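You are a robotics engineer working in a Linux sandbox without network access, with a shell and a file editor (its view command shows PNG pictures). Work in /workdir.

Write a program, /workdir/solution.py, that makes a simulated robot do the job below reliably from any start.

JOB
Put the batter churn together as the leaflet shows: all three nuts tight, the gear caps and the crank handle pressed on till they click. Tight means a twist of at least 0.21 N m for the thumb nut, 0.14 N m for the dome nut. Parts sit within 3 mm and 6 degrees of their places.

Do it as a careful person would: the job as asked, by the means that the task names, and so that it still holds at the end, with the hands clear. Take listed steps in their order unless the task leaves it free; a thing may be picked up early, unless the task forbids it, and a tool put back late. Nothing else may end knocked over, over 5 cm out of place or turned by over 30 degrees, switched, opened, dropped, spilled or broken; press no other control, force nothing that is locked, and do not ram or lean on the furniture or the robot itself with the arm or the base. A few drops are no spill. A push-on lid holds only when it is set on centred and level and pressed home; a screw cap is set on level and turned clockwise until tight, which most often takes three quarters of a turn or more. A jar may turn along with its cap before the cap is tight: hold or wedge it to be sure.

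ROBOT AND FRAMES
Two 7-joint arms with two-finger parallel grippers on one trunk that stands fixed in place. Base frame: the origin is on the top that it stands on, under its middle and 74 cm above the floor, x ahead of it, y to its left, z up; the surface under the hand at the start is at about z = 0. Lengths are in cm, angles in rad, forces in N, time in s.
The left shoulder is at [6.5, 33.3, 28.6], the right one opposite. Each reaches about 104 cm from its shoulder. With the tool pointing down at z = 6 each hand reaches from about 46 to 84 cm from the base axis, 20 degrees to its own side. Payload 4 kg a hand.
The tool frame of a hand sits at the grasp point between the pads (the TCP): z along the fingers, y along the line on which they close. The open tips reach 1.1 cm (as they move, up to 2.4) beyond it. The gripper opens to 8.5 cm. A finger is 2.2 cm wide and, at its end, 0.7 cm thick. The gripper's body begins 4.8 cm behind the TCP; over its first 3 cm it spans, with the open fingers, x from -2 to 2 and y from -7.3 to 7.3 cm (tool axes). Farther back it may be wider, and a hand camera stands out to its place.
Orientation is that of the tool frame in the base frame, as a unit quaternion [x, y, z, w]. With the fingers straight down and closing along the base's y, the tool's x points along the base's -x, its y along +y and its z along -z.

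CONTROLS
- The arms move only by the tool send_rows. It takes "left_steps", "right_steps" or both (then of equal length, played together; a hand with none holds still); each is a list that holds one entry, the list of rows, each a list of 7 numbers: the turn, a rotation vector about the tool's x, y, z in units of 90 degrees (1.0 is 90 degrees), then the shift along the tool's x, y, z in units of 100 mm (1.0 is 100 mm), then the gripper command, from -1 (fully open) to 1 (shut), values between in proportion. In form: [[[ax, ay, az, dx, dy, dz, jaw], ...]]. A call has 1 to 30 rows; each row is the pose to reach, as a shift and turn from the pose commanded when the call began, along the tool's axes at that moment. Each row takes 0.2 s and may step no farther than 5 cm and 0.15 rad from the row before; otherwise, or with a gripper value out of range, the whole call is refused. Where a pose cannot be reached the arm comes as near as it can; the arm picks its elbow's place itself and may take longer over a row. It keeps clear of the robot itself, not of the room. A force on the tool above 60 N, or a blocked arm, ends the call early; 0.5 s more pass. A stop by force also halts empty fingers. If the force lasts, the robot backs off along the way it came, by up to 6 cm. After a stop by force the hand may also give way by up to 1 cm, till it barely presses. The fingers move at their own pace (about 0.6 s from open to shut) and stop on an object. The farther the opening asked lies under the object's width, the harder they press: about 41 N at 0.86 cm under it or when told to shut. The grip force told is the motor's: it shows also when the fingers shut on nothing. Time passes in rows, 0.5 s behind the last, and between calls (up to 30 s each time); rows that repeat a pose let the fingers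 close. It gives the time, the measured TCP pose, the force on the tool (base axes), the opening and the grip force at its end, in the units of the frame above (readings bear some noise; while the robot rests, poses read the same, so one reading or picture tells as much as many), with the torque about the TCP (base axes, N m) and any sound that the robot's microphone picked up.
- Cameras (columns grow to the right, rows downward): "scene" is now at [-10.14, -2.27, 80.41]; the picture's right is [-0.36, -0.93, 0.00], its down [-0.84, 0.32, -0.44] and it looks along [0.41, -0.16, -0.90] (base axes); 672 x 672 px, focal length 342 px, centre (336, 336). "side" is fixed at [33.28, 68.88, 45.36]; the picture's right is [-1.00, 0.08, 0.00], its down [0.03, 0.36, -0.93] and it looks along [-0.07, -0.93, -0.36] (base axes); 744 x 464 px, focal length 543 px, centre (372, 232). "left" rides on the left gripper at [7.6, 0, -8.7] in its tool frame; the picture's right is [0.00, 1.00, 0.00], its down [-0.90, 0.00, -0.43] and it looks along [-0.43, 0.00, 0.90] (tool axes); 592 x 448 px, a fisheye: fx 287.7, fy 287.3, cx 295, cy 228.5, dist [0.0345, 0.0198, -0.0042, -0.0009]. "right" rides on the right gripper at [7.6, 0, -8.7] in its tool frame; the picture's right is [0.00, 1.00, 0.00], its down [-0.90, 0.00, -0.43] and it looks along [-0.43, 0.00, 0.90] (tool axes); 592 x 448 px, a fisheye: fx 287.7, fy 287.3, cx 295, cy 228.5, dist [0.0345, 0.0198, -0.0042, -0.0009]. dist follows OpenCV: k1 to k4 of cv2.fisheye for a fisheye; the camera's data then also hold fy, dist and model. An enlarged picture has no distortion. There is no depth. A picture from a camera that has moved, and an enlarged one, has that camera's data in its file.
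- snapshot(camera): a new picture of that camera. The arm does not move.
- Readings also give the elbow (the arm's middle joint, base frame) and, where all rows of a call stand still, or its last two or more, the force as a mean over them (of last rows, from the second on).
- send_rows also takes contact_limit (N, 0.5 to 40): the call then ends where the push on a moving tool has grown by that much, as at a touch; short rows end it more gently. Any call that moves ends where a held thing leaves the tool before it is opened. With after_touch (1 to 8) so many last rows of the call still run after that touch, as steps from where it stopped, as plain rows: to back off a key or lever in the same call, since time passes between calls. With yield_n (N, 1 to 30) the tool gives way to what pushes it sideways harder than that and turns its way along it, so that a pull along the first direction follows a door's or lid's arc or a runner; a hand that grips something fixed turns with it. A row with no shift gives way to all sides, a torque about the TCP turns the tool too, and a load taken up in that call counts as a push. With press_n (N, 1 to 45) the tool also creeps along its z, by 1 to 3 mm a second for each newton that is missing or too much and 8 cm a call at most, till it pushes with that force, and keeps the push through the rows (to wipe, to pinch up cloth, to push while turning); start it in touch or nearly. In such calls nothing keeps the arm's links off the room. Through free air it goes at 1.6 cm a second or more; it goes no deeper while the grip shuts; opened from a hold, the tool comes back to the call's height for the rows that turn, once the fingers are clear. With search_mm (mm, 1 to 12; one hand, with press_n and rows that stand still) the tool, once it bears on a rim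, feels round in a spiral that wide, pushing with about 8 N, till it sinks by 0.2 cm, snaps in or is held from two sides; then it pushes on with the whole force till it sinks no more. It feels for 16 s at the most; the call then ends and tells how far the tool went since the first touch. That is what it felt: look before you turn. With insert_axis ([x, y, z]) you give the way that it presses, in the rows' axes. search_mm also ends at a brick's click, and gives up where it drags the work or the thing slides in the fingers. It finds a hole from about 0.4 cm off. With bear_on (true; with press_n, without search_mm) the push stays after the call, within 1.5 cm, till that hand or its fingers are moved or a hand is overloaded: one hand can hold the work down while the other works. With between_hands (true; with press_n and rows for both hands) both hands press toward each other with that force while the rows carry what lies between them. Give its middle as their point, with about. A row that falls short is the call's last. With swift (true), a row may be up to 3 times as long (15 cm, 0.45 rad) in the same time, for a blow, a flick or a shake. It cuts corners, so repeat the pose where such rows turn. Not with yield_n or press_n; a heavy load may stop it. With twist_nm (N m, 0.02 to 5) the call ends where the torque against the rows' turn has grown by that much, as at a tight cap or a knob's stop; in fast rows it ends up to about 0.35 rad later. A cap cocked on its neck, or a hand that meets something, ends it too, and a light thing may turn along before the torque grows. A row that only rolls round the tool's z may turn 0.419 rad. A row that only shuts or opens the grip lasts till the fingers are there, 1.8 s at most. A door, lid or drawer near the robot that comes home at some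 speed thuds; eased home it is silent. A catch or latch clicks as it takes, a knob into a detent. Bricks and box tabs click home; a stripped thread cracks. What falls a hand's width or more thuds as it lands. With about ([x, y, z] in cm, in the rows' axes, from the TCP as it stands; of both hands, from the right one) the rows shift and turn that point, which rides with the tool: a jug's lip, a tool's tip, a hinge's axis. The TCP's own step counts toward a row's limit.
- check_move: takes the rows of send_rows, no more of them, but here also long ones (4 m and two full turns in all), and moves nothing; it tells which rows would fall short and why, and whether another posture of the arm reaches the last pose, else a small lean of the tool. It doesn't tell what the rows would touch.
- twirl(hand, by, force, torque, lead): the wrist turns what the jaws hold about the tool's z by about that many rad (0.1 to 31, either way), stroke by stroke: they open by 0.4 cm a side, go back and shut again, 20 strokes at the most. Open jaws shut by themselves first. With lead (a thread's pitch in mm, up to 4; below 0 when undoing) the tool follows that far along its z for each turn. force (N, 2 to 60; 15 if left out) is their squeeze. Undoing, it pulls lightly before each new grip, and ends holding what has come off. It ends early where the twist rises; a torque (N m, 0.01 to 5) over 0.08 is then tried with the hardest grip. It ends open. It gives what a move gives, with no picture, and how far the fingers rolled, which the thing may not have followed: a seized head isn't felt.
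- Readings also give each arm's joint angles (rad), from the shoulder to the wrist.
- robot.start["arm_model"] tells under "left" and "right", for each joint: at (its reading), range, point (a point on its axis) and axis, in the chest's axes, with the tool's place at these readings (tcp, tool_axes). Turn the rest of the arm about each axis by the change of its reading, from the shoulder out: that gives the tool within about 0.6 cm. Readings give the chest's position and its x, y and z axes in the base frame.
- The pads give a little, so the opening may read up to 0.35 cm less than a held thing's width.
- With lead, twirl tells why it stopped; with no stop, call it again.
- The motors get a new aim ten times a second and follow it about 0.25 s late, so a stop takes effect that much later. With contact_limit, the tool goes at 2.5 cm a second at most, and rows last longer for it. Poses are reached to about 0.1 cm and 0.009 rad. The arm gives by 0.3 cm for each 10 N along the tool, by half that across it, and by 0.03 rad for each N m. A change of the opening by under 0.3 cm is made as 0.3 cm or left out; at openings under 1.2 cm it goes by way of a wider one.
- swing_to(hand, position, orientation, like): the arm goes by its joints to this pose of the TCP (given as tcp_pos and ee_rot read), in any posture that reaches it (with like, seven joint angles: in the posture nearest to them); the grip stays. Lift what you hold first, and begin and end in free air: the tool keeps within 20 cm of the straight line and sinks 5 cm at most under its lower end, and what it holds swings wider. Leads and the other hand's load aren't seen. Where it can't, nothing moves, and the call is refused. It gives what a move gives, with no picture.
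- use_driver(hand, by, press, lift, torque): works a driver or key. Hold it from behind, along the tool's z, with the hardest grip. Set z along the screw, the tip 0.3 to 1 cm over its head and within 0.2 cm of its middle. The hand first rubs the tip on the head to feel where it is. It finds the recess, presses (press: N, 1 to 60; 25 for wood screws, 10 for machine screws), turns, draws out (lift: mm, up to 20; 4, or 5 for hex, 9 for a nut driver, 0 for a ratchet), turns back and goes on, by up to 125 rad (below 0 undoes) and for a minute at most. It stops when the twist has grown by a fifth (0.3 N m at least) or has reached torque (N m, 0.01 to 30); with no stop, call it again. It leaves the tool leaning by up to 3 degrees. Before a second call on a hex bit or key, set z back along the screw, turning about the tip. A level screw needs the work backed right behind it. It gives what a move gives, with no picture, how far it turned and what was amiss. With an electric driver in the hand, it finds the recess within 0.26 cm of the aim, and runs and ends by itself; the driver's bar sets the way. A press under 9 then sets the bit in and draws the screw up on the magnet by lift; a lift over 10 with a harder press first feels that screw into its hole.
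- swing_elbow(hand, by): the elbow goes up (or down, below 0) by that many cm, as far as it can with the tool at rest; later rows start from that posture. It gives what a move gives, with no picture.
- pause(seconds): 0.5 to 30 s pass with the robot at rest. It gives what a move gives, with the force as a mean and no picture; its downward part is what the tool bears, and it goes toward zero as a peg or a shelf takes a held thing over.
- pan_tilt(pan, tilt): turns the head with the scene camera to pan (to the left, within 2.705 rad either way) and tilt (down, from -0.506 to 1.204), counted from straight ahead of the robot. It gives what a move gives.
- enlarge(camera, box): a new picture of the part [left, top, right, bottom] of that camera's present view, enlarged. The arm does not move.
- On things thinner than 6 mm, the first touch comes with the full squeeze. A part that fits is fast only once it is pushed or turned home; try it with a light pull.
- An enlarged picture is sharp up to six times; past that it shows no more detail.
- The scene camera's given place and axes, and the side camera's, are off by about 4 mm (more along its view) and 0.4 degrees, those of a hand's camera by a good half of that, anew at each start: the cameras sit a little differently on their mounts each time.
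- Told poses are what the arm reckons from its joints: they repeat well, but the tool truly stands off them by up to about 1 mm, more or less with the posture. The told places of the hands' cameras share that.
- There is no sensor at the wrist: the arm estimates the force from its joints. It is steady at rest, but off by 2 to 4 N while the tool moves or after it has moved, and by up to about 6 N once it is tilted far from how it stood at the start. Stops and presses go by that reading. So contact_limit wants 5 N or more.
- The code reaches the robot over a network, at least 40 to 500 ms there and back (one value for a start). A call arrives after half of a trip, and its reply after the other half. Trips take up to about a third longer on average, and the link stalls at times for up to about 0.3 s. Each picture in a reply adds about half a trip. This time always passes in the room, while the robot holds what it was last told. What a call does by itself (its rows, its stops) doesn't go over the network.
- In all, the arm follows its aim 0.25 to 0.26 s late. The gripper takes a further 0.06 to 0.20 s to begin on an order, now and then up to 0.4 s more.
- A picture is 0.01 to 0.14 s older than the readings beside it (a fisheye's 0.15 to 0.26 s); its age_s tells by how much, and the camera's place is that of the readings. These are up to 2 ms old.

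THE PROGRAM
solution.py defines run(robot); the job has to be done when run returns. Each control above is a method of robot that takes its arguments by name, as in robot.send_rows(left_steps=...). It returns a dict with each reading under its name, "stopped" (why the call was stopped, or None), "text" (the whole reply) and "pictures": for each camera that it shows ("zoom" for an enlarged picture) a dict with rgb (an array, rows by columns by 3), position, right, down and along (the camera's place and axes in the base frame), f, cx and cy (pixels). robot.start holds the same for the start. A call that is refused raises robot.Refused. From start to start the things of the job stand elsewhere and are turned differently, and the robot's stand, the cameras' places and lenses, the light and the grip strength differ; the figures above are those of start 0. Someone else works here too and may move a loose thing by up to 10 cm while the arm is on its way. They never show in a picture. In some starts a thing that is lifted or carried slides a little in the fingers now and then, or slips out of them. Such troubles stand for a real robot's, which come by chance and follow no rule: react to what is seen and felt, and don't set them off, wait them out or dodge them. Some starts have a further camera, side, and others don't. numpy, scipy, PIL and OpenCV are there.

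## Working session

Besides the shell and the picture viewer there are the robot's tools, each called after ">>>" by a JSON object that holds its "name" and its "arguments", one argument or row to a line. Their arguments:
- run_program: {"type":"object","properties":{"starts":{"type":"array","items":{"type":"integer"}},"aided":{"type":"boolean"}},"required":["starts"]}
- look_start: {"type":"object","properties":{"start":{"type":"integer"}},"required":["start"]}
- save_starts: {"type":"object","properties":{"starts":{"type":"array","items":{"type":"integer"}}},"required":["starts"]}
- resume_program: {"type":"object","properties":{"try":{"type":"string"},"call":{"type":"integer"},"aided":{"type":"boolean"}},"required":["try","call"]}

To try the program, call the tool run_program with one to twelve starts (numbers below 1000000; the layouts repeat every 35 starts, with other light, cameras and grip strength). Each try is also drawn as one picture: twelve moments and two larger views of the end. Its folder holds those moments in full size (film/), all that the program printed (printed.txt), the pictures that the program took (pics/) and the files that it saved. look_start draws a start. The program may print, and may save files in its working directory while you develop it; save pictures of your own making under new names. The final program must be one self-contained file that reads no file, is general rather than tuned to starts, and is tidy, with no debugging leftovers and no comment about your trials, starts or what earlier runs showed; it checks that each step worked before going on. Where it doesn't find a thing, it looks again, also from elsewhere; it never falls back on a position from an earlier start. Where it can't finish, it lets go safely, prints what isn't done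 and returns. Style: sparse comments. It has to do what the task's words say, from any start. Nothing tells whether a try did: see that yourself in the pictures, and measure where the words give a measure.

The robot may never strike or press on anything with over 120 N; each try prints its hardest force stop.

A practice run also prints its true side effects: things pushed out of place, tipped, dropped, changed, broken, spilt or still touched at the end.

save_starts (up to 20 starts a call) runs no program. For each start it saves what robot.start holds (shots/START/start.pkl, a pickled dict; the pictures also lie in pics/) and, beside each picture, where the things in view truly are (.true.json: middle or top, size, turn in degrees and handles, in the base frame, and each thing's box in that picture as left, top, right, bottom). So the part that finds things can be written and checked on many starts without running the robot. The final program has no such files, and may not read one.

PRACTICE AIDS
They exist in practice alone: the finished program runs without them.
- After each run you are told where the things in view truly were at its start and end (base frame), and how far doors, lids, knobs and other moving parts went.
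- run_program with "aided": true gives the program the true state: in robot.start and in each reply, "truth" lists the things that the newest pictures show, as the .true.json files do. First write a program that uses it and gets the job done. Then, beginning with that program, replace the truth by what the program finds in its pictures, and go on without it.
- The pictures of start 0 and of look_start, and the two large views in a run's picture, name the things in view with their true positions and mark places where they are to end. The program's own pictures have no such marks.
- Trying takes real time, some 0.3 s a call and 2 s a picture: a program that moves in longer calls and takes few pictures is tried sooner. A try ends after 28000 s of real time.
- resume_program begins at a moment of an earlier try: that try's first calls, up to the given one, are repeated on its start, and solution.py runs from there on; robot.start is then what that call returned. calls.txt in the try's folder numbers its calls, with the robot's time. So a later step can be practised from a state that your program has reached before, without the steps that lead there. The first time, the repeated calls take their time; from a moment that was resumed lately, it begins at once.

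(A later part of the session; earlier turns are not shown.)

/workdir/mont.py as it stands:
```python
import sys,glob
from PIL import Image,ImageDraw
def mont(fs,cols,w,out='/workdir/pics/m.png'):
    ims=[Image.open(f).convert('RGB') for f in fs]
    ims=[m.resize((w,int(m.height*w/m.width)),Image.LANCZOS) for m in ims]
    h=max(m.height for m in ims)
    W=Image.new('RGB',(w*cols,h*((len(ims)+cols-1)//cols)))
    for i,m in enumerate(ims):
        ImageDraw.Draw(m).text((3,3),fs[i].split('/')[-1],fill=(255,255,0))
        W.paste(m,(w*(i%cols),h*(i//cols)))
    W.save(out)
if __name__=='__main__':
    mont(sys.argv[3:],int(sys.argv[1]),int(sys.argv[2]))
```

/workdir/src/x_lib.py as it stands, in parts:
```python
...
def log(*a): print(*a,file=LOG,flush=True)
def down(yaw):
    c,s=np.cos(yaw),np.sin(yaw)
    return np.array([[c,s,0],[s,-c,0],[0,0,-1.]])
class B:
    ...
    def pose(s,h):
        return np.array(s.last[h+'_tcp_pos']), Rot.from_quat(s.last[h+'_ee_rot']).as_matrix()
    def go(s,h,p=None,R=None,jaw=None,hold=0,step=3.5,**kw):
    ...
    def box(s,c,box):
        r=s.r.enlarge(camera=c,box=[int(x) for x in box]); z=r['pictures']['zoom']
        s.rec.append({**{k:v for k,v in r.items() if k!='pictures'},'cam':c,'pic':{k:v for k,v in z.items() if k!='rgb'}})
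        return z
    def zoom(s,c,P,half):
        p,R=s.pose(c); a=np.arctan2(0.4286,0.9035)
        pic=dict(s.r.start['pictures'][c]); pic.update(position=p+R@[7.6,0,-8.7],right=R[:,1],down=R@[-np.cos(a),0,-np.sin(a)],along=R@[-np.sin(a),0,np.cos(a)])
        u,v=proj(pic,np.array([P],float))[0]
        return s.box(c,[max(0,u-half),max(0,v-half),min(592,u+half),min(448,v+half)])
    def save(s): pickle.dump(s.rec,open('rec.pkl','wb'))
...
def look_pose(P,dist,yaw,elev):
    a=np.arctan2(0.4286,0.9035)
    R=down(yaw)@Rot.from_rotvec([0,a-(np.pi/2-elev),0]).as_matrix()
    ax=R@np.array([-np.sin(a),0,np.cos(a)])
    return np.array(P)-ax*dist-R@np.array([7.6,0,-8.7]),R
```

```bash
cd /workdir; python3 - <<'E'
import pickle,numpy as np
from scipy.spatial.transform import Rotation as Rot
np.set_printoptions(precision=4,suppress=True,linewidth=160)
def fk(m,q):
    R=np.eye(3);t=np.zeros(3);P=[];A=[]
    for i in range(7):
        a=np.array(m['axis'][i]);a/=np.linalg.norm(a);p=np.array(m['point'][i])
        P.append(R@p+t);A.append(R@a)
        Q=Rot.from_rotvec(a*(q[i]-m['at'][i])).as_matrix()
        t=t+R@(p-Q@p);R=R@Q
    return R@m['tcp']+t+[0,0,28.59],R@np.array(m['tool_axes']).T,np.array(P)+[0,0,28.59],np.array(A)
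for s in (0,7):
  d=pickle.load(open(f'shots/{s}/start.pkl','rb'))
  for h in ('left','right'):
    p,R,P,A=fk(d['arm_model'][h],np.zeros(7))
    print(h,p,R.ravel(),'\n',P.T,'\n',A.T.round(2))
d=pickle.load(open('shots/0/start.pkl','rb'))
rec=pickle.load(open('runs/004_start0/rec.pkl','rb'))
for r in rec:
    if 'pic' in r and 'right_tcp_pos' not in r: continue
    last=r
print([k for k in rec[-1]])
for r in rec[::6]:
    if 'right_tcp_pos' not in r: continue
    p,R,P,A=fk(d['arm_model']['right'],r['right_joint angles'])
    print(p-r['right_tcp_pos'],Rot.from_matrix(R@Rot.from_quat(r['right_ee_rot']).as_matrix().T).as_rotvec())
for i,r in enumerate(rec):
    if 'pic' in r and 'pic' not in rec[i-1]:
        l=rec[i-1]; R=Rot.from_quat(l['right_ee_rot']).as_matrix(); c=r['pic']
        print(R.T@(c['position']-l['right_tcp_pos']),R.T@c['right'],R.T@c['along'],c['f'],c['cx'],c['cy'])
for s in range(8):
  d=pickle.load(open(f'shots/{s}/start.pkl','rb'))
  for h in ('left','right'):
    c=d[h] if h in d else d['pictures'][h]
    R=Rot.from_quat(d[h+'_ee_rot']).as_matrix()
    print(s,h,R.T@(c['position']-d[h+'_tcp_pos']),R.T@c['along'],c['f'],c['cx'],c['cy'],c['rgb'].shape,c.get('model'))
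E
```

```text
left [  5.9953  32.8671 133.052 ] [-1.     -0.0001 -0.0002  0.0001 -1.      0.     -0.0002  0.      1.    ] 
 [[  6.       6.0002   6.0012   5.9971   5.9896   5.996    5.9937]
 [ 33.      33.542   34.1757  33.537   32.9036  32.8845  32.8651]
 [ 15.76    28.59    49.6324  70.6669  91.5065 102.102  118.842 ]] 
 [[ 0. -0. -0.  0. -0.  0. -0.]
 [ 0.  1. -0.  1.  0.  1.  0.]
 [-1.  0.  1.  0.  1.  0.  1.]]
right [  6.0024 -32.8742 133.0617] [-1.     -0.     -0.      0.     -1.     -0.0001 -0.     -0.0001  1.    ] 
 [[  6.       6.0025   6.0018   5.9964   5.9989   5.9963   5.9997]
 [-33.     -33.5401 -34.1741 -33.5357 -32.9029 -32.8819 -32.8699]
 [ 15.76    28.59    49.634   70.6713  91.5177 102.1117 118.8617]] 
 [[ 0.  0. -0. -0.  0. -0.  0.]
 [ 0.  1.  0.  1.  0.  1.  0.]
 [ 1.  0. -1. -0. -1.  0. -1.]]
left [  6.0048  32.8672 133.0603] [-1.     -0.0001  0.0001  0.0001 -1.      0.      0.0001  0.      1.    ] 
 [[  6.       5.9962   5.9965   6.0006   6.0016   6.0024   6.0084]
 [ 33.      33.5371  34.1756  33.5377  32.9011  32.8834  32.8686]
 [ 15.76    28.59    49.6384  70.6734  91.5087 102.1103 118.8603]] 
 [[ 0.  0. -0.  0.  0.  0.  0.]
 [ 0.  1. -0.  1.  0.  1.  0.]
 [-1.  0.  1. -0.  1. -0.  1.]]
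right [  5.999  -32.8535 133.0501] [-1.     -0.      0.0001  0.     -1.      0.0001  0.0001  0.0001  1.    ] 
 [[  6.       6.0001   6.0069   6.0043   6.004    6.0014   6.0017]
 [-33.     -33.5334 -34.1733 -33.535  -32.8952 -32.8767 -32.8537]
 [ 15.76    28.59    49.6344  70.6665  91.5143 102.1001 118.8501]] 
 [[ 0.  0. -0.  0. -0.  0. -0.]
 [ 0.  1. -0.  1. -0.  1. -0.]
 [ 1.  0. -1. -0. -1. -0. -1.]]
['stopped', 'text', '5.38 times; it has an f, cx and cy of its own', 'cam', 'pic']
[-0.0413  0.0281  0.0289] [ 0.0007  0.0008 -0.0006]
[-0.0163 -0.0328 -0.0019] [ 0.0012  0.0019 -0.0023]
[0.02   0.0094 0.019 ] [ 0.0011 -0.0001 -0.0012]
[-0.0219 -0.0043  0.036 ] [0.0005 0.0007 0.0013]
[ 7.6098  0.1078 -8.7002] [-0.0013  1.     -0.0027] [-0.4287  0.0018  0.9035] 441.7 295.8 95.3
[ 7.6098  0.1078 -8.7002] [-0.0013  1.     -0.0027] [-0.4287  0.0018  0.9034] 441.7 295.8 95.3
[ 7.6098  0.1078 -8.7102] [-0.0013  1.     -0.0027] [-0.4287  0.0018  0.9034] 441.7 295.8 95.3
[ 7.6098  0.1078 -8.7102] [-0.0013  1.     -0.0027] [-0.4287  0.0018  0.9034] 285.0 293.7 352.2
[ 7.662   0.0216 -8.7078] [ 0.0036  0.9999 -0.0005] [-0.4256  0.002   0.905 ] 285.0 293.7 352.2
[ 7.6974  0.0354 -8.7094] [0.0007 1.     0.0006] [-0.4279 -0.0001  0.9039] 285.0 293.7 352.2
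[ 7.6898  0.0746 -8.739 ] [-0.0005  1.      0.001 ] [-0.428  -0.0011  0.9038] 285.0 293.7 352.2
[ 7.7001  0.0256 -8.6991] [-0.0004  1.      0.0006] [-0.4281 -0.0007  0.9037] 285.0 293.7 352.2
[ 7.6964  0.0476 -8.699 ] [-0.0006  1.      0.0003] [-0.428  -0.0005  0.9038] 285.0 293.7 352.2
0 left [ 7.5    0.015 -8.71 ] [-0.4286  0.0019  0.9035] 287.7 295.0 228.5 (448, 592, 3) fisheye
0 right [ 7.6471  0.1353 -8.6947] [-0.43    0.0007  0.9028] 287.7 295.0 228.5 (448, 592, 3) fisheye
1 left [ 7.59  0.02 -8.72] [-0.4307  0.0003  0.9025] 287.7 295.0 228.5 (448, 592, 3) fisheye
1 right [ 7.6626 -0.0327 -8.6953] [-0.4298  0.0012  0.9029] 287.7 295.0 228.5 (448, 592, 3) fisheye
2 left [ 7.59  0.03 -8.73] [-0.4301 -0.0007  0.9027] 287.7 295.0 228.5 (448, 592, 3) fisheye
2 right [ 7.6826  0.0228 -8.7054] [-0.4303 -0.0022  0.9027] 287.7 295.0 228.5 (448, 592, 3) fisheye
3 left [ 7.61  0.07 -8.72] [-0.4305 -0.0005  0.9026] 287.7 295.0 228.5 (448, 592, 3) fisheye
3 right [ 7.67 -0.11 -8.72] [-0.4305  0.0003  0.9026] 287.7 295.0 228.5 (448, 592, 3) fisheye
4 left [ 7.5274 -0.005  -8.705 ] [-0.431  -0.0012  0.9022] 287.7 295.0 228.5 (448, 592, 3) fisheye
4 right [ 7.5459  0.145  -8.711 ] [-0.4293 -0.001   0.9031] 287.7 295.0 228.5 (448, 592, 3) fisheye
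5 left [ 7.58  0.03 -8.69] [-0.4316  0.      0.9021] 287.7 295.0 228.5 (448, 592, 3) fisheye
5 right [ 7.6501 -0.0247 -8.7   ] [-0.4315 -0.0012  0.9021] 287.7 295.0 228.5 (448, 592, 3) fisheye
6 left [ 7.54 -0.02 -8.7 ] [-0.4298  0.0001  0.903 ] 287.7 295.0 228.5 (448, 592, 3) fisheye
6 right [ 7.5024  0.095  -8.725 ] [-0.4286  0.0002  0.9035] 287.7 295.0 228.5 (448, 592, 3) fisheye
7 left [ 7.5699 -0.0551 -8.69  ] [-0.4289  0.0004  0.9034] 287.7 295.0 228.5 (448, 592, 3) fisheye
7 right [ 7.4201 -0.0426 -8.6999] [-0.4294  0.      0.9031] 287.7 295.0 228.5 (448, 592, 3) fisheye
```

```bash
cd /workdir; python3 - <<'E'
import pickle,numpy as np
print({(tuple(d['chest position']),) for d in [pickle.load(open(f'shots/{s}/start.pkl','rb')) for s in range(20)]})
print({(tuple(d['arm_model']['left']['point'][0]),tuple(d['arm_model']['right']['point'][0])) for d in [pickle.load(open(f'shots/{s}/start.pkl','rb')) for s in range(20)]})
print([(d['pictures']['left']['f'],d['pictures']['right']['f'],d['pictures']['right']['rgb'].shape[0]) for d in [pickle.load(open(f'shots/{s}/start.pkl','rb')) for s in range(8,20)]])
E
cat >> src/x_lib.py <<'E'
def Rz(a): c,s=np.cos(a),np.sin(a); return np.array([[c,-s,0],[s,c,0],[0,0,1.]])
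def Ry(a): c,s=np.cos(a),np.sin(a); return np.array([[c,0,s],[0,1,0],[-s,0,c]])
def wrap(a): return (a+np.pi)%(2*np.pi)-np.pi
def ik(h,p,R):
    S=np.array([6,33 if h=='left' else -33,28.59]); W=np.array(p)-30.96*R[:,2]-S
    d=np.linalg.norm(W); a,b=42.08,31.43
    a4=np.pi-np.arccos((a*a+b*b-d*d)/(2*a*b)); a1=np.arctan2(W[1],W[0])
    a2=np.arctan2(np.hypot(*W[:2]),W[2])-np.arccos((a*a+d*d-b*b)/(2*a*d))
    M=(Rz(a1)@Ry(a2+a4)).T@R@np.diag([-1,-1,1.])
    a5=np.arctan2(M[1,2],M[0,2]); a5=wrap(a5+np.pi) if abs(a5)>np.pi/2 else a5
    N=Rz(a5).T@M; a6=np.arctan2(N[0,2],N[2,2]); N=Ry(a6).T@N; a7=np.arctan2(N[1,0],N[0,0])
    q=np.array([a1,a2,0,a4,-a5,a6,-a7])
    return q*([-1,1,-1,1,-1,1,-1] if h=='left' else 1)
def swing(s,h,p,R):
    q=ik(h,p,R)
    try:
        s.last=s.r.swing_to(hand=h,position=[float(x) for x in p],orientation=Rot.from_matrix(R).as_quat().tolist(),like=q.tolist())
    except s.r.Refused as e:
        log('refused',np.round(p,1),np.round(q,2),e); return False
    s.cmd[h]=(np.array(p,float),R); P,Q=s.pose(h)
    log(h,'swing t',s.last['time_s'],np.round(p,1),'err',np.round(P-p,2),np.round(Rot.from_matrix(Q@R.T).as_rotvec(),3),'q',np.round(q,2),'dq',np.round(s.last[h+'_joint angles']-q,2),s.last['stopped'] or '')
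    s.rec.append({k:v for k,v in s.last.items() if k!='pictures'})
    return True
B.swing=swing
E
cat src/x_lib.py > solution.py; cat >> solution.py <<'E'
def run(robot):
    b=B(robot); rad=np.radians
    b.swing('left',[35,25,25],down(rad(170))); log(b.last['text'][-330:])
    for j in (-1,0.7):
        b.go('left',jaw=j); b.box('side',[252,0,492,300])
    b.swing('left',[35,25,25],down(rad(90))); b.box('side',[252,0,492,300])
    b.go('left',jaw=-1);b.box('side',[252,0,492,300])
    h='right'
    T=np.array([28,-15,26.])
    for yaw in [180,135,90,45,0,-45,-90,-125]:
        b.swing(h,T,down(rad(yaw))); b.go(h)
        b.box(h,[146,150,446,448])
        b.zoom(h,[28,-6,11],40); b.zoom(h,[25.1,-26.8,11],40)
    def see(h,P,dist,yaw,elev,zs):
        p,R=look_pose(P,dist,rad(yaw),rad(elev))
        if not b.swing(h,p,R): return
        b.go(h)
        for Q,half in zs: b.zoom(h,Q,half)
    see(h,[26.6,-16.4,5],38,10,50,[([26.6,-16.4,5],130),([28,-6,11],40),([25.1,-26.8,11],40)])
    see(h,[26.6,-16.4,5],42,10,90,[([26.6,-16.4,5],130),([28,-6,11],40),([25.1,-26.8,11],40)])
    tray=[([25.5,-46.3,1],60),([32,-47,1],65),([31.3,-56.8,2.5],55),([22.5,-57.2,1],60),([24.5,-65,2],75)]
    see(h,[27,-55,1],28,0,90,tray)
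    see(h,[27,-55,1],29,0,40,tray)
    see(h,[27,-55,1],29,100,45,tray)
    see(h,[44.6,-57,6],28,-60,45,[([44.6,-57,6.5],70)])
    see(h,[44.6,-57,6],28,150,45,[([44.6,-57,6.5],70)])
    see(h,[44.6,-57,6],30,150,90,[([44.6,-57,9],50)])
    see(h,[43.2,-28,2],28,150,90,[([43.2,-28,2],75)])
    see(h,[43.2,-28,2],30,-90,50,[([43.2,-28,2],75)])
    b.swing(h,[25,-55,35],down(rad(90)))
    h='left'
    br=[([18.4,11.5,4],130),([18.4,11.5,4],60)]
    see(h,[18.4,11.5,4],33,0,90,br)
    see(h,[18.4,11.5,4],33,30,60,br)
    see(h,[18.4,11.5,4],33,-30,45,br)
    see(h,[46.1,12.8,4],35,0,90,[([46.1,12.8,4],100)])
    see(h,[46.1,12.8,4],35,100,40,[([46.1,12.8,4],100)])
    b.save()
E
```

```text
{((-0.0, 0.01, 28.57),), ((0.01, -0.01, 28.58),), ((-0.01, 0.01, 28.57),), ((0.0, 0.01, 28.56),), ((0.01, -0.0, 28.58),), ((0.0, -0.0, 28.61),), ((0.0, -0.02, 28.58),), ((-0.0, 0.02, 28.56),), ((0.0, -0.02, 28.59),), ((-0.0, 0.02, 28.57),), ((0.0, -0.01, 28.58),), ((-0.0, 0.0, 28.57),), ((-0.0, 0.02, 28.58),), ((0.01, 0.01, 28.58),), ((0.01, 0.01, 28.59),), ((0.0, -0.0, 28.58),)}
{((6.0, 33.0, -12.83), (6.0, -33.0, -12.83))}
[(287.7, 287.7, 448), (287.7, 287.7, 448), (287.7, 287.7, 448), (287.7, 287.7, 448), (287.7, 287.7, 448), (287.7, 287.7, 448), (287.7, 287.7, 448), (287.7, 287.7, 448), (287.7, 287.7, 448), (287.7, 287.7, 448), (287.7, 287.7, 448), (287.7, 287.7, 448)]
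```

>>> {"name": "run_program", "arguments": {
  "starts": [0]
}}

```text
start 0: the program ran to its end; ended at 225 s after 114 calls; force stops 0; side effects: none; picture: runs/005_start0/film.png
truly, at the start (base frame, cm): churn foot middle [26.6, -16.4, 6.3], turned 82.0 degrees; steel mixing bowl middle [46.1, 12.8, 3.8], turned -68.0 degrees; churn bridge middle [18.4, 11.5, 4.1], turned -150.0 degrees; wire beater middle [44.0, -14.0, 1.8], turned 98.0 degrees; bowl wiper middle [44.5, -54.1, 5.3], turned -88.0 degrees; small gear middle [26.2, -43.6, 1.3], turned -105.0 degrees; wire beater middle [43.2, -28.0, 1.8], turned 133.0 degrees; bowl wiper middle [44.7, -59.6, 5.3], turned -88.0 degrees; small gear middle [24.7, -49.0, 1.3], turned -105.0 degrees; large gear middle [31.3, -56.8, 2.7], turned -105.0 degrees; crank arm middle [26.8, -64.9, 1.7], turned -105.0 degrees; gear cap middle [31.3, -44.9, 1.1], turned -105.0 degrees; thumb nut middle [23.3, -54.4, 1.0], turned -105.0 degrees; gear cap middle [30.0, -49.8, 1.1], turned -105.0 degrees; thumb nut middle [21.8, -60.0, 1.0], turned -105.0 degrees; crank handle middle [20.4, -65.5, 2.2], turned -105.0 degrees
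truly, at the end (base frame, cm): churn foot middle [26.6, -16.4, 6.3], turned 82.0 degrees; steel mixing bowl middle [46.1, 12.8, 3.8], turned -68.0 degrees; churn bridge middle [18.4, 11.5, 4.1], turned -150.0 degrees; wire beater middle [44.0, -14.0, 1.8], turned 98.0 degrees; bowl wiper middle [44.5, -54.1, 5.3], turned -88.0 degrees; small gear middle [26.2, -43.6, 1.3], turned -105.0 degrees; wire beater middle [43.2, -28.0, 1.8], turned 133.0 degrees; bowl wiper middle [44.7, -59.6, 5.3], turned -88.0 degrees; small gear middle [24.7, -49.0, 1.3], turned -105.0 degrees; large gear middle [31.3, -56.8, 2.7], turned -105.0 degrees; crank arm middle [26.8, -64.9, 1.7], turned -105.0 degrees; gear cap middle [31.3, -44.9, 1.1], turned -105.0 degrees; thumb nut middle [23.3, -54.4, 1.0], turned -105.0 degrees; gear cap middle [30.0, -49.8, 1.1], turned -105.0 degrees; thumb nut middle [21.8, -60.0, 1.0], turned -105.0 degrees; crank handle middle [20.4, -65.5, 2.2], turned -105.0 degrees
```

```bash
cd /workdir; grep -v "^right t\|^left t" runs/005*/log.txt | cut -c1-220;  f=($(ls runs/005_start0/pics/*zoom.png)); python3 mont.py 4 400 ${f[@]:0:4}
```

```text
left swing t 3.0 [35 25 25] err [-0.02  0.04  0.01] [0. 0. 0.] q [ 0.27  0.05 -0.    2.    0.    1.09  3.05] dq [ 0.04 -0.    0.05  0.   -0.    0.    0.01] 
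1, -0.1]
right_ft_torque: [0.02, 0.0, 0.04]
right_grip_width: 8.51
right_gripper_force: 0.1
right_joint angles: [0.014, 0.257, 0.625, 1.515, -0.15, 1.421, -2.522]
right_elbow: [16.99, -33.51, 69.21]
chest position: [0.01, 0.01, 28.59]
chest axes: [[1.0, 0.0, 0.0], [0.0, 1.0, 0.0], [0.0, 0.0, 1.0]]
head pan, tilt: [-0.368, 1.112]
left swing t 21.7 [35 25 25] err [-0.02  0.01 -0.05] [ 0.     0.    -0.003] q [ 0.27  0.05 -0.    2.    0.    1.09 -1.84] dq [ 0.16 -0.    0.18  0.01 -0.01  0.    0.02] 
right swing t 39.9 [ 28. -15.  26.] err [0.04 0.01 0.02] [ 0.002 -0.    -0.004] q [ 0.69  0.    0.    2.02 -0.    1.12  2.46] dq [-0.12  0.   -0.11 -0.   -0.   -0.    0.  ] 
right swing t 45.6 [ 28. -15.  26.] err [0.02 0.   0.  ] [-0.002  0.001  0.001] q [ 0.69  0.    0.    2.02 -0.    1.12  1.67] dq [-0.12  0.01 -0.12 -0.    0.    0.    0.  ] 
right swing t 51.4 [ 28. -15.  26.] err [ 0.05  0.01 -0.02] [-0.001  0.004 -0.001] q [ 0.69  0.    0.    2.02 -0.    1.12  0.89] dq [-0.12  0.01 -0.12 -0.01  0.    0.    0.  ] 
right swing t 57.2 [ 28. -15.  26.] err [ 0.02  0.02 -0.05] [-0.001  0.002  0.   ] q [ 0.69  0.    0.    2.02 -0.    1.12  0.1 ] dq [-0.13  0.01 -0.12 -0.    0.    0.    0.  ] 
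right swing t 63.0 [ 28. -15.  26.] err [0.05 0.03 0.02] [0.002 0.002 0.   ] q [ 0.69  0.    0.    2.02 -0.    1.12 -0.69] dq [-0.13  0.   -0.12 -0.   -0.    0.    0.01] 
right swing t 68.8 [ 28. -15.  26.] err [ 0.06  0.04 -0.02] [-0.002  0.001  0.001] q [ 0.69  0.    0.    2.02 -0.    1.12 -1.47] dq [-0.13  0.01 -0.13 -0.    0.    0.    0.01] 
right swing t 74.6 [ 28. -15.  26.] err [ 0.05  0.02 -0.05] [ 0.    -0.003  0.001] q [ 0.69  0.    0.    2.02 -0.    1.12 -2.26] dq [-0.14  0.   -0.13 -0.    0.   -0.    0.  ] 
right swing t 79.9 [ 28. -15.  26.] err [0.01 0.01 0.03] [ 0.002  0.001 -0.001] q [ 0.69  0.    0.    2.02 -0.    1.12 -2.87] dq [-0.14  0.   -0.13 -0.   -0.    0.    0.01] 
right swing t 90.9 [ 41.2 -13.8  27.6] err [-0.04 -0.02 -0.01] [-0.002 -0.002 -0.001] q [ 0.45  0.43  0.    1.44 -0.07  1.52 -0.26] dq [-0.02  0.   -0.03  0.    0.01 -0.   -0.01] 
right swing t 97.2 [ 23.5 -16.9  35.9] err [-0.04 -0.02  0.02] [-0.     0.002 -0.   ] q [ 1.26 -0.41  0.    2.09  0.41  1.27 -1.17] dq [ 0.07 -0.    0.04 -0.    0.02  0.01 -0.03] 
right swing t 109.7 [ 23.9 -55.   17.9] err [-0.    0.04 -0.02] [-0.     0.003  0.002] q [-1.36  0.07  0.    2.4  -0.71  0.7   1.92] dq [ 0.11 -0.    0.12  0.   -0.    0.01  0.01] 
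right swing t 118.7 [ 38.7 -55.   14.9] err [-0.    0.   -0.01] [ 0.004 -0.004 -0.001] q [-0.45  0.65  0.    1.57  0.19  1.32  0.37] dq [ 0.01 -0.    0.02  0.   -0.01 -0.01  0.02] 
right swing t 126.0 [ 25.2 -44.7  15.9] err [ 0.01 -0.01  0.03] [-0.001  0.     0.004] q [-0.09 -0.02  0.    2.54  0.6   0.61  1.34] dq [-0.33  0.01 -0.32 -0.01 -0.   -0.01  0.02] 
right swing t 135.4 [ 49.5 -65.4  20.2] err [ 0.04 -0.   -0.02] [ 0.001 -0.002  0.003] q [-0.71  0.9   0.    0.85 -0.11  1.72 -0.34] dq [ 0.   -0.    0.01  0.   -0.01 -0.    0.01] 
right swing t 145.7 [ 36.2 -52.1  20.2] err [ 0.02 -0.03  0.04] [0.003 0.003 0.002] q [-0.58  0.05  0.    2.26 -0.04  0.48 -3.05] dq [ 0.1  -0.    0.12 -0.   -0.02  0.01  0.02] 
right swing t 152.2 [ 47.3 -58.6  24.9] err [ 0.02  0.01 -0.02] [-0.    -0.002 -0.001] q [-0.55  0.82  0.    0.89  0.01  1.87 -3.12] dq [ 0.06 -0.    0.16  0.01 -0.09 -0.    0.06] 
right swing t 171.3 [ 45.9 -29.6  18.9] err [ 0.02 -0.02 -0.01] [-0.002  0.    -0.003] q [-0.06  0.62  0.    1.48 -0.19  1.44  2.74] dq [-0.04  0.   -0.06 -0.    0.03 -0.01 -0.03] 
right swing t 184.8 [ 43.2 -37.7  18.5] err [-0.01  0.02  0.01] [-0.003 -0.     0.001] q [-0.33  0.36  0.    1.89 -0.29  1.   -1.08] dq [ 0.02 -0.    0.03  0.   -0.    0.    0.01] 
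right swing t 197.4 [ 25 -55  35] err [-0.03 -0.01 -0.06] [-0.001  0.001  0.003] q [-0.86 -0.05  0.    1.77 -0.    1.42  2.43] dq [ 0.06 -0.    0.06  0.    0.   -0.   -0.  ] 
left swing t 201.9 [15.3 11.5 25.9] err [ 0.02  0.02 -0.04] [-0.002 -0.003  0.002] q [ 1.76 -0.12 -0.    2.24  0.48  1.15 -1.98] dq [ 0.05 -0.    0.04  0.    0.01  0.   -0.01] 
left swing t 207.9 [25.5 15.6 24.5] err [-0.   -0.    0.01] [ 0.003 -0.001 -0.001] q [ 0.64 -0.01 -0.    2.09 -0.08  1.1  -1.12] dq [ 0.25 -0.01  0.25  0.    0.01  0.   -0.  ] 
left swing t 213.5 [29.9  4.9 21.7] err [ 0.05 -0.02 -0.  ] [0.001 0.003 0.   ] q [ 0.79  0.48 -0.    1.6  -0.09  1.4  -0.24] dq [-0.01  0.    0.   -0.   -0.    0.    0.  ] 
left swing t 218.6 [43.  12.8 27.9] err [-0.03  0.01  0.06] [ 0.    -0.005  0.   ] q [ 0.71  0.08 -0.    1.98  0.41  0.78 -0.95] dq [ 0.03 -0.    0.03  0.   -0.   -0.    0.  ] 
left swing t 223.8 [43.3 28.8 21.8] err [ 0.02  0.02 -0.  ] [ 0.     0.002 -0.004] q [-0.24  0.27 -0.    1.96 -0.51  1.01 -1.21] dq [ 0.    0.    0.01 -0.   -0.    0.01  0.01] 
```

View /workdir/pics/m.png

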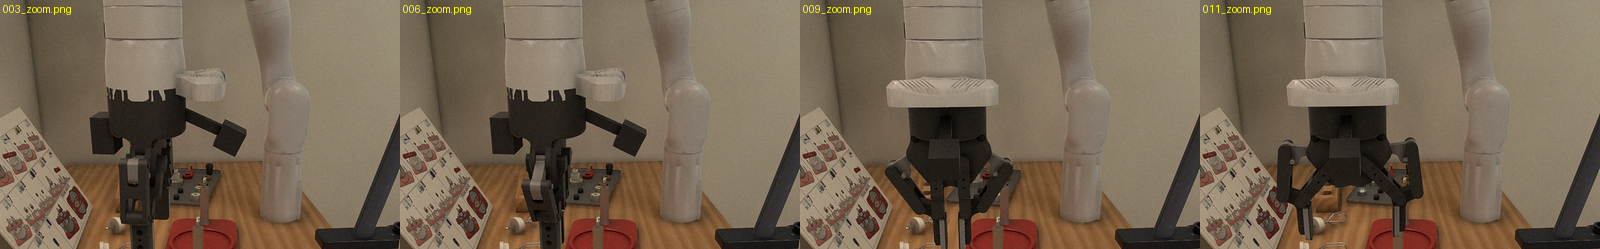

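```bash
cd /workdir; python3 - <<'E'
import pickle,numpy as np
from scipy.spatial.transform import Rotation as Rot
np.set_printoptions(precision=3,suppress=True,linewidth=160)
d=pickle.load(open('shots/0/start.pkl','rb'))
def fk(m,q):
    R=np.eye(3);t=np.zeros(3)
    for i in range(7):
        a=np.array(m['axis'][i]);a/=np.linalg.norm(a);p=np.array(m['point'][i])
        Q=Rot.from_rotvec(a*(q[i]-m['at'][i])).as_matrix()
        t=t+R@(p-Q@p);R=R@Q
    return R@m['tcp']+t+[0,0,28.59],R@np.array(m['tool_axes']).T
rec=pickle.load(open('runs/005_start0/rec.pkl','rb'))
a=np.arctan2(0.4289,0.9034)
M=np.array([[0,1,0],[-np.cos(a),0,-np.sin(a)],[-np.sin(a),0,np.cos(a)]]).T
for i,r in enumerate(rec):
    if 'pic' in r and 'pic' not in rec[i-1] and r['cam']!='side':
        h=r['cam']; l=rec[i-1]; R=Rot.from_quat(l[h+'_ee_rot']).as_matrix(); c=r['pic']
        C=np.array([c['right'],c['down'],c['along']]).T; Rt=C@M.T
        p=c['position']-Rt@[7.6,0,-8.7]
        print(h[0],np.array(l[h+'_tcp_pos']),'cam-tcp',p-l[h+'_tcp_pos'],'fk-tcp',fk(d['arm_model'][h],l[h+'_joint angles'])[0]-l[h+'_tcp_pos'],Rot.from_matrix(R.T@Rt).as_rotvec())
E
```

```text
r [ 28.04 -14.99  26.02] cam-tcp [-0.042  0.155 -0.001] fk-tcp [-0.033 -0.001  0.021] [-0.002  0.    -0.   ]
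r [ 28.02 -15.    25.99] cam-tcp [-0.034  0.104  0.003] fk-tcp [ 0.01  -0.007 -0.005] [-0.  0. -0.]
r [ 28.04 -14.99  25.98] cam-tcp [-0.072  0.104  0.015] fk-tcp [-0.035 -0.004  0.034] [ 0.001 -0.001  0.001]
r [ 28.02 -14.98  25.95] cam-tcp [-0.092  0.106  0.029] fk-tcp [-0.037  0.008  0.035] [ 0.002 -0.001  0.001]
r [ 28.05 -14.97  26.01] cam-tcp [-0.127  0.135  0.033] fk-tcp [-0.046 -0.021  0.032] [ 0.002 -0.003  0.   ]
r [ 28.06 -14.96  25.98] cam-tcp [-0.1    0.16   0.043] fk-tcp [-0.032 -0.077  0.006] [ 0.001 -0.005 -0.001]
r [ 28.05 -14.98  25.95] cam-tcp [-0.055  0.169  0.026] fk-tcp [-0.03   0.012  0.036] [-0.002 -0.003  0.   ]
r [ 28.02 -15.    26.04] cam-tcp [-0.036  0.153  0.017] fk-tcp [-0.023  0.01   0.002] [-0.002 -0.001  0.   ]
r [ 41.21 -13.84  27.62] cam-tcp [-0.069  0.09   0.05 ] fk-tcp [ 0.014 -0.047 -0.011] [ 0.002 -0.003  0.   ]
r [ 23.49 -16.95  35.9 ] cam-tcp [-0.101  0.103 -0.003] fk-tcp [ 0.04  -0.048  0.027] [ 0.002 -0.003  0.001]
r [ 23.87 -54.96  17.86] cam-tcp [-0.099  0.117  0.049] fk-tcp [-0.018 -0.06   0.062] [ 0.002 -0.002  0.001]
r [ 38.66 -55.    14.91] cam-tcp [-0.088  0.118  0.034] fk-tcp [ 0.013 -0.087  0.03 ] [ 0.001 -0.003  0.001]
r [ 25.19 -44.76  15.86] cam-tcp [-0.023  0.089  0.01 ] fk-tcp [0.082 0.031 0.022] [ 0.002  0.001 -0.002]
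r [ 49.49 -65.41  20.17] cam-tcp [-0.07   0.185  0.046] fk-tcp [0.062 0.024 0.05 ] [-0.    -0.004  0.001]
r [ 36.2  -52.18  20.18] cam-tcp [-0.025  0.104  0.014] fk-tcp [ 0.008 -0.023  0.023] [-0.001  0.001  0.001]
r [ 47.34 -58.56  24.88] cam-tcp [-0.036  0.111 -0.017] fk-tcp [-0.015 -0.001  0.007] [-0.001  0.001  0.001]
r [ 45.93 -29.59  18.87] cam-tcp [-0.038  0.116 -0.018] fk-tcp [ 0.045 -0.048 -0.008] [-0.     0.001 -0.   ]
r [ 43.19 -37.71  18.49] cam-tcp [-0.066  0.146  0.023] fk-tcp [-0.051  0.015 -0.008] [-0.001 -0.002  0.001]
l [15.28 11.52 25.85] cam-tcp [-0.017  0.069  0.018] fk-tcp [0.015 0.02  0.014] [ 0.002 -0.005 -0.001]
l [25.53 15.61 24.52] cam-tcp [-0.026  0.038  0.013] fk-tcp [ 0.013 -0.009  0.013] [ 0.003 -0.002 -0.   ]
l [29.93  4.86 21.71] cam-tcp [-0.03   0.04   0.054] fk-tcp [0.007 0.004 0.063] [ 0.002 -0.005 -0.001]
l [42.92 12.81 27.9 ] cam-tcp [-0.039  0.041  0.023] fk-tcp [ 0.005 -0.059  0.045] [ 0.002 -0.001  0.002]
l [43.29 28.83 21.74] cam-tcp [0.047 0.016 0.041] fk-tcp [0.025 0.004 0.02 ] [ 0.001 -0.    -0.   ]
```

```bash
cd /workdir; python3 - <<'E'
import pickle,numpy as np
from scipy.spatial.transform import Rotation as Rot
from scipy.optimize import least_squares
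np.set_printoptions(precision=4,suppress=True,linewidth=160)
a=np.arctan2(0.4289,0.9034)
M=np.array([[0,1,0],[-np.cos(a),0,-np.sin(a)],[-np.sin(a),0,np.cos(a)]]).T
D={'left':[],'right':[]}
for run in ('004','005'):
  rec=pickle.load(open(f'runs/{run}_start0/rec.pkl','rb'))
  for i,r in enumerate(rec):
    if 'pic' in r and 'pic' not in rec[i-1] and r['cam']!='side':
        h=r['cam']; l=rec[i-1]; R=Rot.from_quat(l[h+'_ee_rot']).as_matrix(); c=r['pic']
        D[h].append((np.array(l[h+'_tcp_pos']),R,c['position'],np.array([c['right'],c['down'],c['along']]).T))
def res(x,D):
    o=[]
    for p,R,c,C in D:
        o.append(np.r_[p+R@x[:3]+x[6:9]-c, 10*Rot.from_matrix(Rot.from_rotvec(x[9:12]).as_matrix()@R@Rot.from_rotvec(x[3:6]).as_matrix()@M@C.T).as_rotvec()])
    return np.array(o)
for h in D:
    s=least_squares(lambda x:np.r_[res(x,D[h]).ravel(),0.2*x[8],2*x[11]],np.r_[7.6,0,-8.7,np.zeros(9)])
    print(h,s.x); print(res(s.x,D[h]).std(0))
o=[]
for s in range(20):
  d=pickle.load(open(f'shots/{s}/start.pkl','rb'))
  for h in ('left','right'):
    c=d[h] if h in d else d['pictures'][h]
    R=Rot.from_quat(d[h+'_ee_rot']).as_matrix(); C=np.array([c['right'],c['down'],c['along']]).T
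    o.append(np.r_[R.T@(c['position']-d[h+'_tcp_pos']),Rot.from_matrix(R.T@C@M.T).as_rotvec()])
o=np.array(o); print(o.mean(0),o.std(0)); print(o[:8])
E
```

```text
left [ 7.5817  0.0178 -8.6902  0.0001 -0.0026 -0.0011  0.0168  0.0417  0.0209  0.0025  0.0007 -0.0009]
[0.0213 0.0198 0.0149 0.0047 0.0127 0.0072]
right [ 7.5734  0.0055 -8.6922 -0.0001 -0.0014  0.0007 -0.0455  0.1113  0.015   0.0019  0.0018  0.0004]
[0.0136 0.0153 0.0131 0.0067 0.0061 0.0101]
[ 7.5717 -0.0028 -8.7094 -0.     -0.0014  0.0001] [0.0734 0.0633 0.0143 0.001  0.001  0.001 ]
[[ 7.5     0.015  -8.71   -0.0024  0.0003  0.0007]
 [ 7.6471  0.1353 -8.6947 -0.0014 -0.0012  0.0012]
 [ 7.59    0.02   -8.72   -0.     -0.002  -0.0007]
 [ 7.6626 -0.0327 -8.6953 -0.0005 -0.001  -0.0016]
 [ 7.59    0.03   -8.73    0.0004 -0.0014  0.0008]
 [ 7.6826  0.0228 -8.7054  0.0015 -0.0016  0.0018]
 [ 7.61    0.07   -8.72    0.0003 -0.0018  0.0004]
 [ 7.67   -0.11   -8.72   -0.0003 -0.0018 -0.    ]]
```

```bash
cd /workdir; cat > src/a_geometry.py <<'E'
"""Assembles the batter churn with two arms and their hand cameras. Lengths in cm, angles in rad."""
import itertools

import cv2
import numpy as np
from scipy import ndimage
from scipy.spatial.transform import Rotation

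PI = np.pi
X, Y, UP = np.eye(3)


class Trouble(Exception):
    """A step did not work out."""


# ---------------------------------------------------------------- poses

def wrap(angle, period=2 * PI):
    return (angle + period / 2) % period - period / 2


def unit(v):
    return v / (np.linalg.norm(v, axis=-1, keepdims=True) + 1e-12)


def frame(position=(0, 0, 0), axes=None):
    pose = np.eye(4)
    pose[:3, 3] = position
    if axes is not None:
        pose[:3, :3] = axes
    return pose


def shift(x=0.0, y=0.0, z=0.0):
    return frame((x, y, z))


def turn(axis, angle):
    return frame(axes=cv2.Rodrigues(np.asarray(axis, float) * angle)[0])


def twist(six):
    return frame(six[:3], cv2.Rodrigues(np.array(six[3:6], float))[0])


def six_of(pose):
    return np.r_[pose[:3, 3], Rotation.from_matrix(pose[:3, :3]).as_rotvec()]


def inverse(pose):
    return frame(-pose[:3, :3].T @ pose[:3, 3], pose[:3, :3].T)


def apply(pose, points):
    return np.asarray(points, float) @ pose[:3, :3].T + pose[:3, 3]


def upright(position, yaw=0.0):
    return frame(position) @ turn(UP, yaw)


def along(position, z_axis, x_hint):
    z = unit(np.asarray(z_axis, float))
    y = unit(np.cross(z, x_hint))
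    return frame(position, np.column_stack([np.cross(y, z), y, z]))


def yaw_of(pose):
    return np.arctan2(pose[1, 0], pose[0, 0])


def tilt_of(pose):
    return np.arccos(np.clip(pose[2, 2], -1, 1))


def heading(angle):
    return np.array([np.cos(angle), np.sin(angle), 0.0])


def apart(a, b):
    return np.linalg.norm(np.asarray(a)[:2] - np.asarray(b)[:2])


DOWN = frame(axes=np.diag([1.0, -1.0, -1.0]))

E
cat > off.py <<'E'
# offline measuring helpers
import pickle,glob,json,numpy as np,cv2
from PIL import Image
from scipy.optimize import least_squares
exec(open('/workdir/src/a_geometry.py').read())
np.set_printoptions(precision=3,suppress=True,linewidth=170)
A=0.4447
MOUNT=frame((7.57,0,-8.7),np.array([[0,1,0],[-np.cos(A),0,-np.sin(A)],[-np.sin(A),0,np.cos(A)]]).T)
class V: pass
def load(run):
    rec=pickle.load(open(f'{run}/rec.pkl','rb')); fs=sorted(glob.glob(f'{run}/pics/*zoom.png')); out=[]
    for r in rec:
        if 'pic' not in r: last=r; continue
        v=V(); v.h=r['cam']; v.file=fs[len(out)]; v.rgb=np.array(Image.open(v.file).convert('RGB')); c=r['pic']
        v.f,v.cx,v.cy=c['f'],c['cx'],c['cy']; v.told=frame(c['position'],np.array([c['right'],c['down'],c['along']]).T)
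        if v.h!='side':
            v.tool=frame(last[v.h+'_tcp_pos'],Rotation.from_quat(last[v.h+'_ee_rot']).as_matrix())
        v.img=cv2.GaussianBlur(np.log(v.rgb.astype(np.float32)+12),(0,0),0.9)
        out.append(v)
    return out
def proj(v,cam,P):
    d=apply(inverse(cam),P); return np.stack([v.cx+v.f*d[:,0]/d[:,2],v.cy+v.f*d[:,1]/d[:,2]],-1)
def ortho(v,cam,T,half,res=0.02,grid=0.5):
    hx,hy=half if hasattr(half,'__len__') else (half,half)
    gx,gy=np.meshgrid(np.arange(-hx,hx,res),np.arange(hy,-hy,-res)); P=apply(T,np.stack([gx.ravel(),gy.ravel(),0*gx.ravel()],-1))
    uv=proj(v,cam,P).reshape(*gx.shape,2).astype(np.float32)
    o=cv2.remap(v.rgb,uv[...,0],uv[...,1],cv2.INTER_CUBIC); o=np.clip(o*1.4,0,255).astype(np.uint8)
    if grid:
        for x in np.arange(-int(hx/grid),int(hx/grid)+1)*grid:
            for y in np.arange(-int(hy/grid),int(hy/grid)+1)*grid:
                cv2.circle(o,(int(round((x+hx)/res)),int(round((hy-y)/res))),2 if x%1==0 and y%1==0 else 1,(0,255,255) if x and y else (255,0,255),-1)
    return o
def circle(c,r,n=48,a0=0,a1=2*PI):
    a=a0+(a1-a0)*(np.arange(n)+.5)/n
    return np.array(c)+r*np.stack([np.cos(a),np.sin(a),0*a],-1),np.stack([-np.sin(a),np.cos(a),0*a],-1)
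def seg(a,b,n=10,m=0.12):
    a,b=np.array(a,float),np.array(b,float); t=np.linspace(m,1-m,n)[:,None]
    return a+(b-a)*t,np.tile(unit(b-a),(n,1))
def rect(c,hx,hy,n=8,m=0.15):
    q=[np.array(c)+[sx*hx,sy*hy,0] for sx,sy in((1,-1),(1,1),(-1,1),(-1,-1))]
    return [seg(q[i],q[(i+1)%4],n,m) for i in range(4)]
def sil(eye,c,z0,z1,r0,r1,n=10):
    d=eye[:2]-np.array(c[:2]); a=np.arctan2(d[1],d[0]); D=np.linalg.norm(d); re=r0+(r1-r0)*(eye[2]-z0)/(z1-z0)
    if abs(re)>=D*0.98: return []
    b=np.arccos(re/D); return [seg(np.r_[c[:2],z0]+r0*heading(a+s*b),np.r_[c[:2],z1]+r1*heading(a+s*b),n) for s in(1,-1)]
def arc(eye,c,r,near=True,n=20,w=1.2):
    d=eye[:2]-np.array(c[:2]); a=np.arctan2(d[1],d[0])+(0 if near else PI); return circle(c,r,n,a-w,a+w)
def search(v,uv,nr,R):
    s=np.arange(-R,R+.01,.5); tg=np.stack([-nr[:,1],nr[:,0]],-1); g=0
    for k in(-2,0,2):
        q=(uv[:,None]+nr[:,None]*s[None,:,None]+k*tg[:,None]).astype(np.float32)
        g=g+cv2.remap(v.img,q[...,0],q[...,1],cv2.INTER_LINEAR,borderMode=cv2.BORDER_REPLICATE)/3
    g=np.exp(g); g=np.linalg.norm(g[:,2:]-g[:,:-2],axis=-1); s=s[1:-1]
    k=np.clip(np.argmax(g*np.exp(-.5*(s/(.7*R))**2),1),1,len(s)-2); i=np.arange(len(k))
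    a,b,c=g[i,k-1],g[i,k],g[i,k+1]; d=s[k]+.5*np.clip(.5*(a-c)/np.minimum(a-2*b+c,-1e-6),-1,1)
    ok=(b>2.0)&(uv>4).all(1)&(uv[:,0]<v.rgb.shape[1]-5)&(uv[:,1]<v.rgb.shape[0]-5)
    return d,ok
def measure(views,model,p0,camf,fixed=(),reach=(14,10,7,5,4,3,3),prior=None,show=None,name='m',w=400):
    keys=[k for k in p0 if k not in fixed]; p=dict(p0)
    def pts(p,v):
        cam=camf(p,v); T,cs=model(p,lambda T:apply(inverse(T),cam[:3,3]))
        P=np.concatenate([c[0] for c in cs]); G=np.concatenate([c[1] for c in cs])
        return proj(v,cam,apply(T,P)),proj(v,cam,apply(T,P+G*.01))
    for R in reach:
        obs=[]
        for v in views:
            a,b=pts(p,v); t=unit(b-a); n=np.stack([t[:,1],-t[:,0]],-1); d,ok=search(v,a,n,R); obs.append((a+n*d[:,None],n,ok))
        def res(x):
            q={**p,**dict(zip(keys,x))}; o=[]
            for v,(e,n,ok) in zip(views,obs):
                a=pts(q,v)[0]
                o.append((((a-e)*n).sum(1))[ok] if len(a)==len(e) else np.zeros(ok.sum()))
            o.append(np.array([(q[k]-p0[k])/(prior or {}).get(k,3.) for k in keys]))
            return np.concatenate(o)
        s=least_squares(res,[p[k] for k in keys],loss='cauchy',f_scale=R/4,max_nfev=8,diff_step=None,x_scale='jac'); p.update(zip(keys,s.x))
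    print({k:round(float(p[k]),4 if k[:2] in('rx','ry','rz') or k=='yaw' else 3) for k in keys},'med px',np.median(abs(s.fun)).round(2))
    if show is not None:
        ims=[]
        for i in show:
            v=views[i]; a=pts(p,v)[0]; m=np.clip(v.rgb*1.4,0,255).astype(np.uint8)
            for u in a: cv2.circle(m,(int(u[0]*16),int(u[1]*16)),20,(0,255,255),-1,cv2.LINE_AA,4)
            ins=a[(a>0).all(1)&(a<592).all(1)]; c=(ins.max(0)+ins.min(0))/2; hf=(ins.max(0)-ins.min(0)).max()/2+25
            ims.append(cv2.warpAffine(m,np.array([[1,0,hf-c[0]],[0,1,hf-c[1]]])*w/2/hf,(w,w),flags=cv2.INTER_CUBIC))
        Image.fromarray(np.hstack(ims)).save(f'/workdir/pics/{name}.png')
    return p
E
cat > m1.py <<'E'
from off import *
vs=load('runs/005_start0')
print([(i,v.h[0],int(v.f)) for i,v in enumerate(vs)])
K=['cx','cy','cz','rx','ry','rz']
def foot(p,eye):
    T=upright((p['x'],p['y'],0),p['yaw'])@twist([0,0,0,p['rxo'],p['ryo'],0]); cs=[]
    for s in(1,-1):
        cs+=[arc(eye(T),(s*p['d'],0,p['zs']),p['rs'],True,40,2.3),circle((s*p['d'],0,p['zt']),p['rt'],24)]
    return T,cs
use=[vs[i] for i in range(4,34) if (i-4)%3]
for src in('tool','told'):
  camf=lambda p,v:(v.tool@MOUNT if src=='tool' else v.told)@twist([p[k] for k in K])
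  p=dict(x=26.6,y=-16.4,yaw=np.radians(82),rxo=0,ryo=0,d=10.5,zs=9.8,rs=1.0,zt=12.5,rt=.3,**{k:0 for k in K})
  p=measure(use,foot,p,camf,fixed=('zt','rxo','ryo','rs','rt','d','zs'),reach=(45,40,30,25,20,14,10))
  p=measure(use,foot,p,camf,fixed=('zt',),show=[0,7,16,17])
E
python3 m1.py
```

```text
[(0, 's', 839), (1, 's', 839), (2, 's', 839), (3, 's', 839), (4, 'r', 424), (5, 'r', 1822), (6, 'r', 1586), (7, 'r', 424), (8, 'r', 1677), (9, 'r', 1827), (10, 'r', 424), (11, 'r', 1644), (12, 'r', 1960), (13, 'r', 424), (14, 'r', 1677), (15, 'r', 1942), (16, 'r', 424), (17, 'r', 1825), (18, 'r', 1757), (19, 'r', 424), (20, 'r', 1977), (21, 'r', 1544), (22, 'r', 424), (23, 'r', 2048), (24, 'r', 1381), (25, 'r', 424), (26, 'r', 2007), (27, 'r', 1383), (28, 'r', 574), (29, 'r', 1906), (30, 'r', 1895), (31, 'r', 574), (32, 'r', 1931), (33, 'r', 1940), (34, 'r', 1256), (35, 'r', 1132), (36, 'r', 1460), (37, 'r', 1334), (38, 'r', 943), (39, 'r', 1275), (40, 'r', 1129), (41, 'r', 1490), (42, 'r', 1356), (43, 'r', 969), (44, 'r', 1286), (45, 'r', 1140), (46, 'r', 1470), (47, 'r', 1338), (48, 'r', 1019), (49, 'r', 1170), (50, 'r', 1170), (51, 'r', 1668), (52, 'r', 1087), (53, 'r', 1087), (54, 'l', 574), (55, 'l', 1380), (56, 'l', 574), (57, 'l', 1380), (58, 'l', 574), (59, 'l', 1380), (60, 'l', 789), (61, 'l', 789)]
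{'x': 26.656, 'y': -16.356, 'yaw': 1.4352, 'cx': 0.324, 'cy': -0.423, 'cz': 1.098, 'rx': -0.0054, 'ry': -0.0058, 'rz': 0.0045} med px 2.48
{'x': 26.605, 'y': -16.399, 'yaw': 1.4352, 'rxo': -0.0, 'ryo': -0.0002, 'd': 10.807, 'zs': 10.185, 'rs': 0.997, 'rt': 0.296, 'cx': 0.253, 'cy': 0.072, 'cz': -0.008, 'rx': 0.0025, 'ry': -0.0029, 'rz': 0.0055} med px 0.41
{'x': 26.555, 'y': -16.182, 'yaw': 1.4329, 'cx': 0.362, 'cy': -0.405, 'cz': 1.116, 'rx': -0.0044, 'ry': -0.0077, 'rz': 0.0067} med px 2.27
{'x': 26.498, 'y': -16.214, 'yaw': 1.434, 'rxo': 0.0017, 'ryo': -0.0011, 'd': 10.77, 'zs': 10.195, 'rs': 0.993, 'rt': 0.296, 'cx': 0.275, 'cy': 0.045, 'cz': 0.082, 'rx': 0.002, 'ry': -0.004, 'rz': 0.0064} med px 0.45
```

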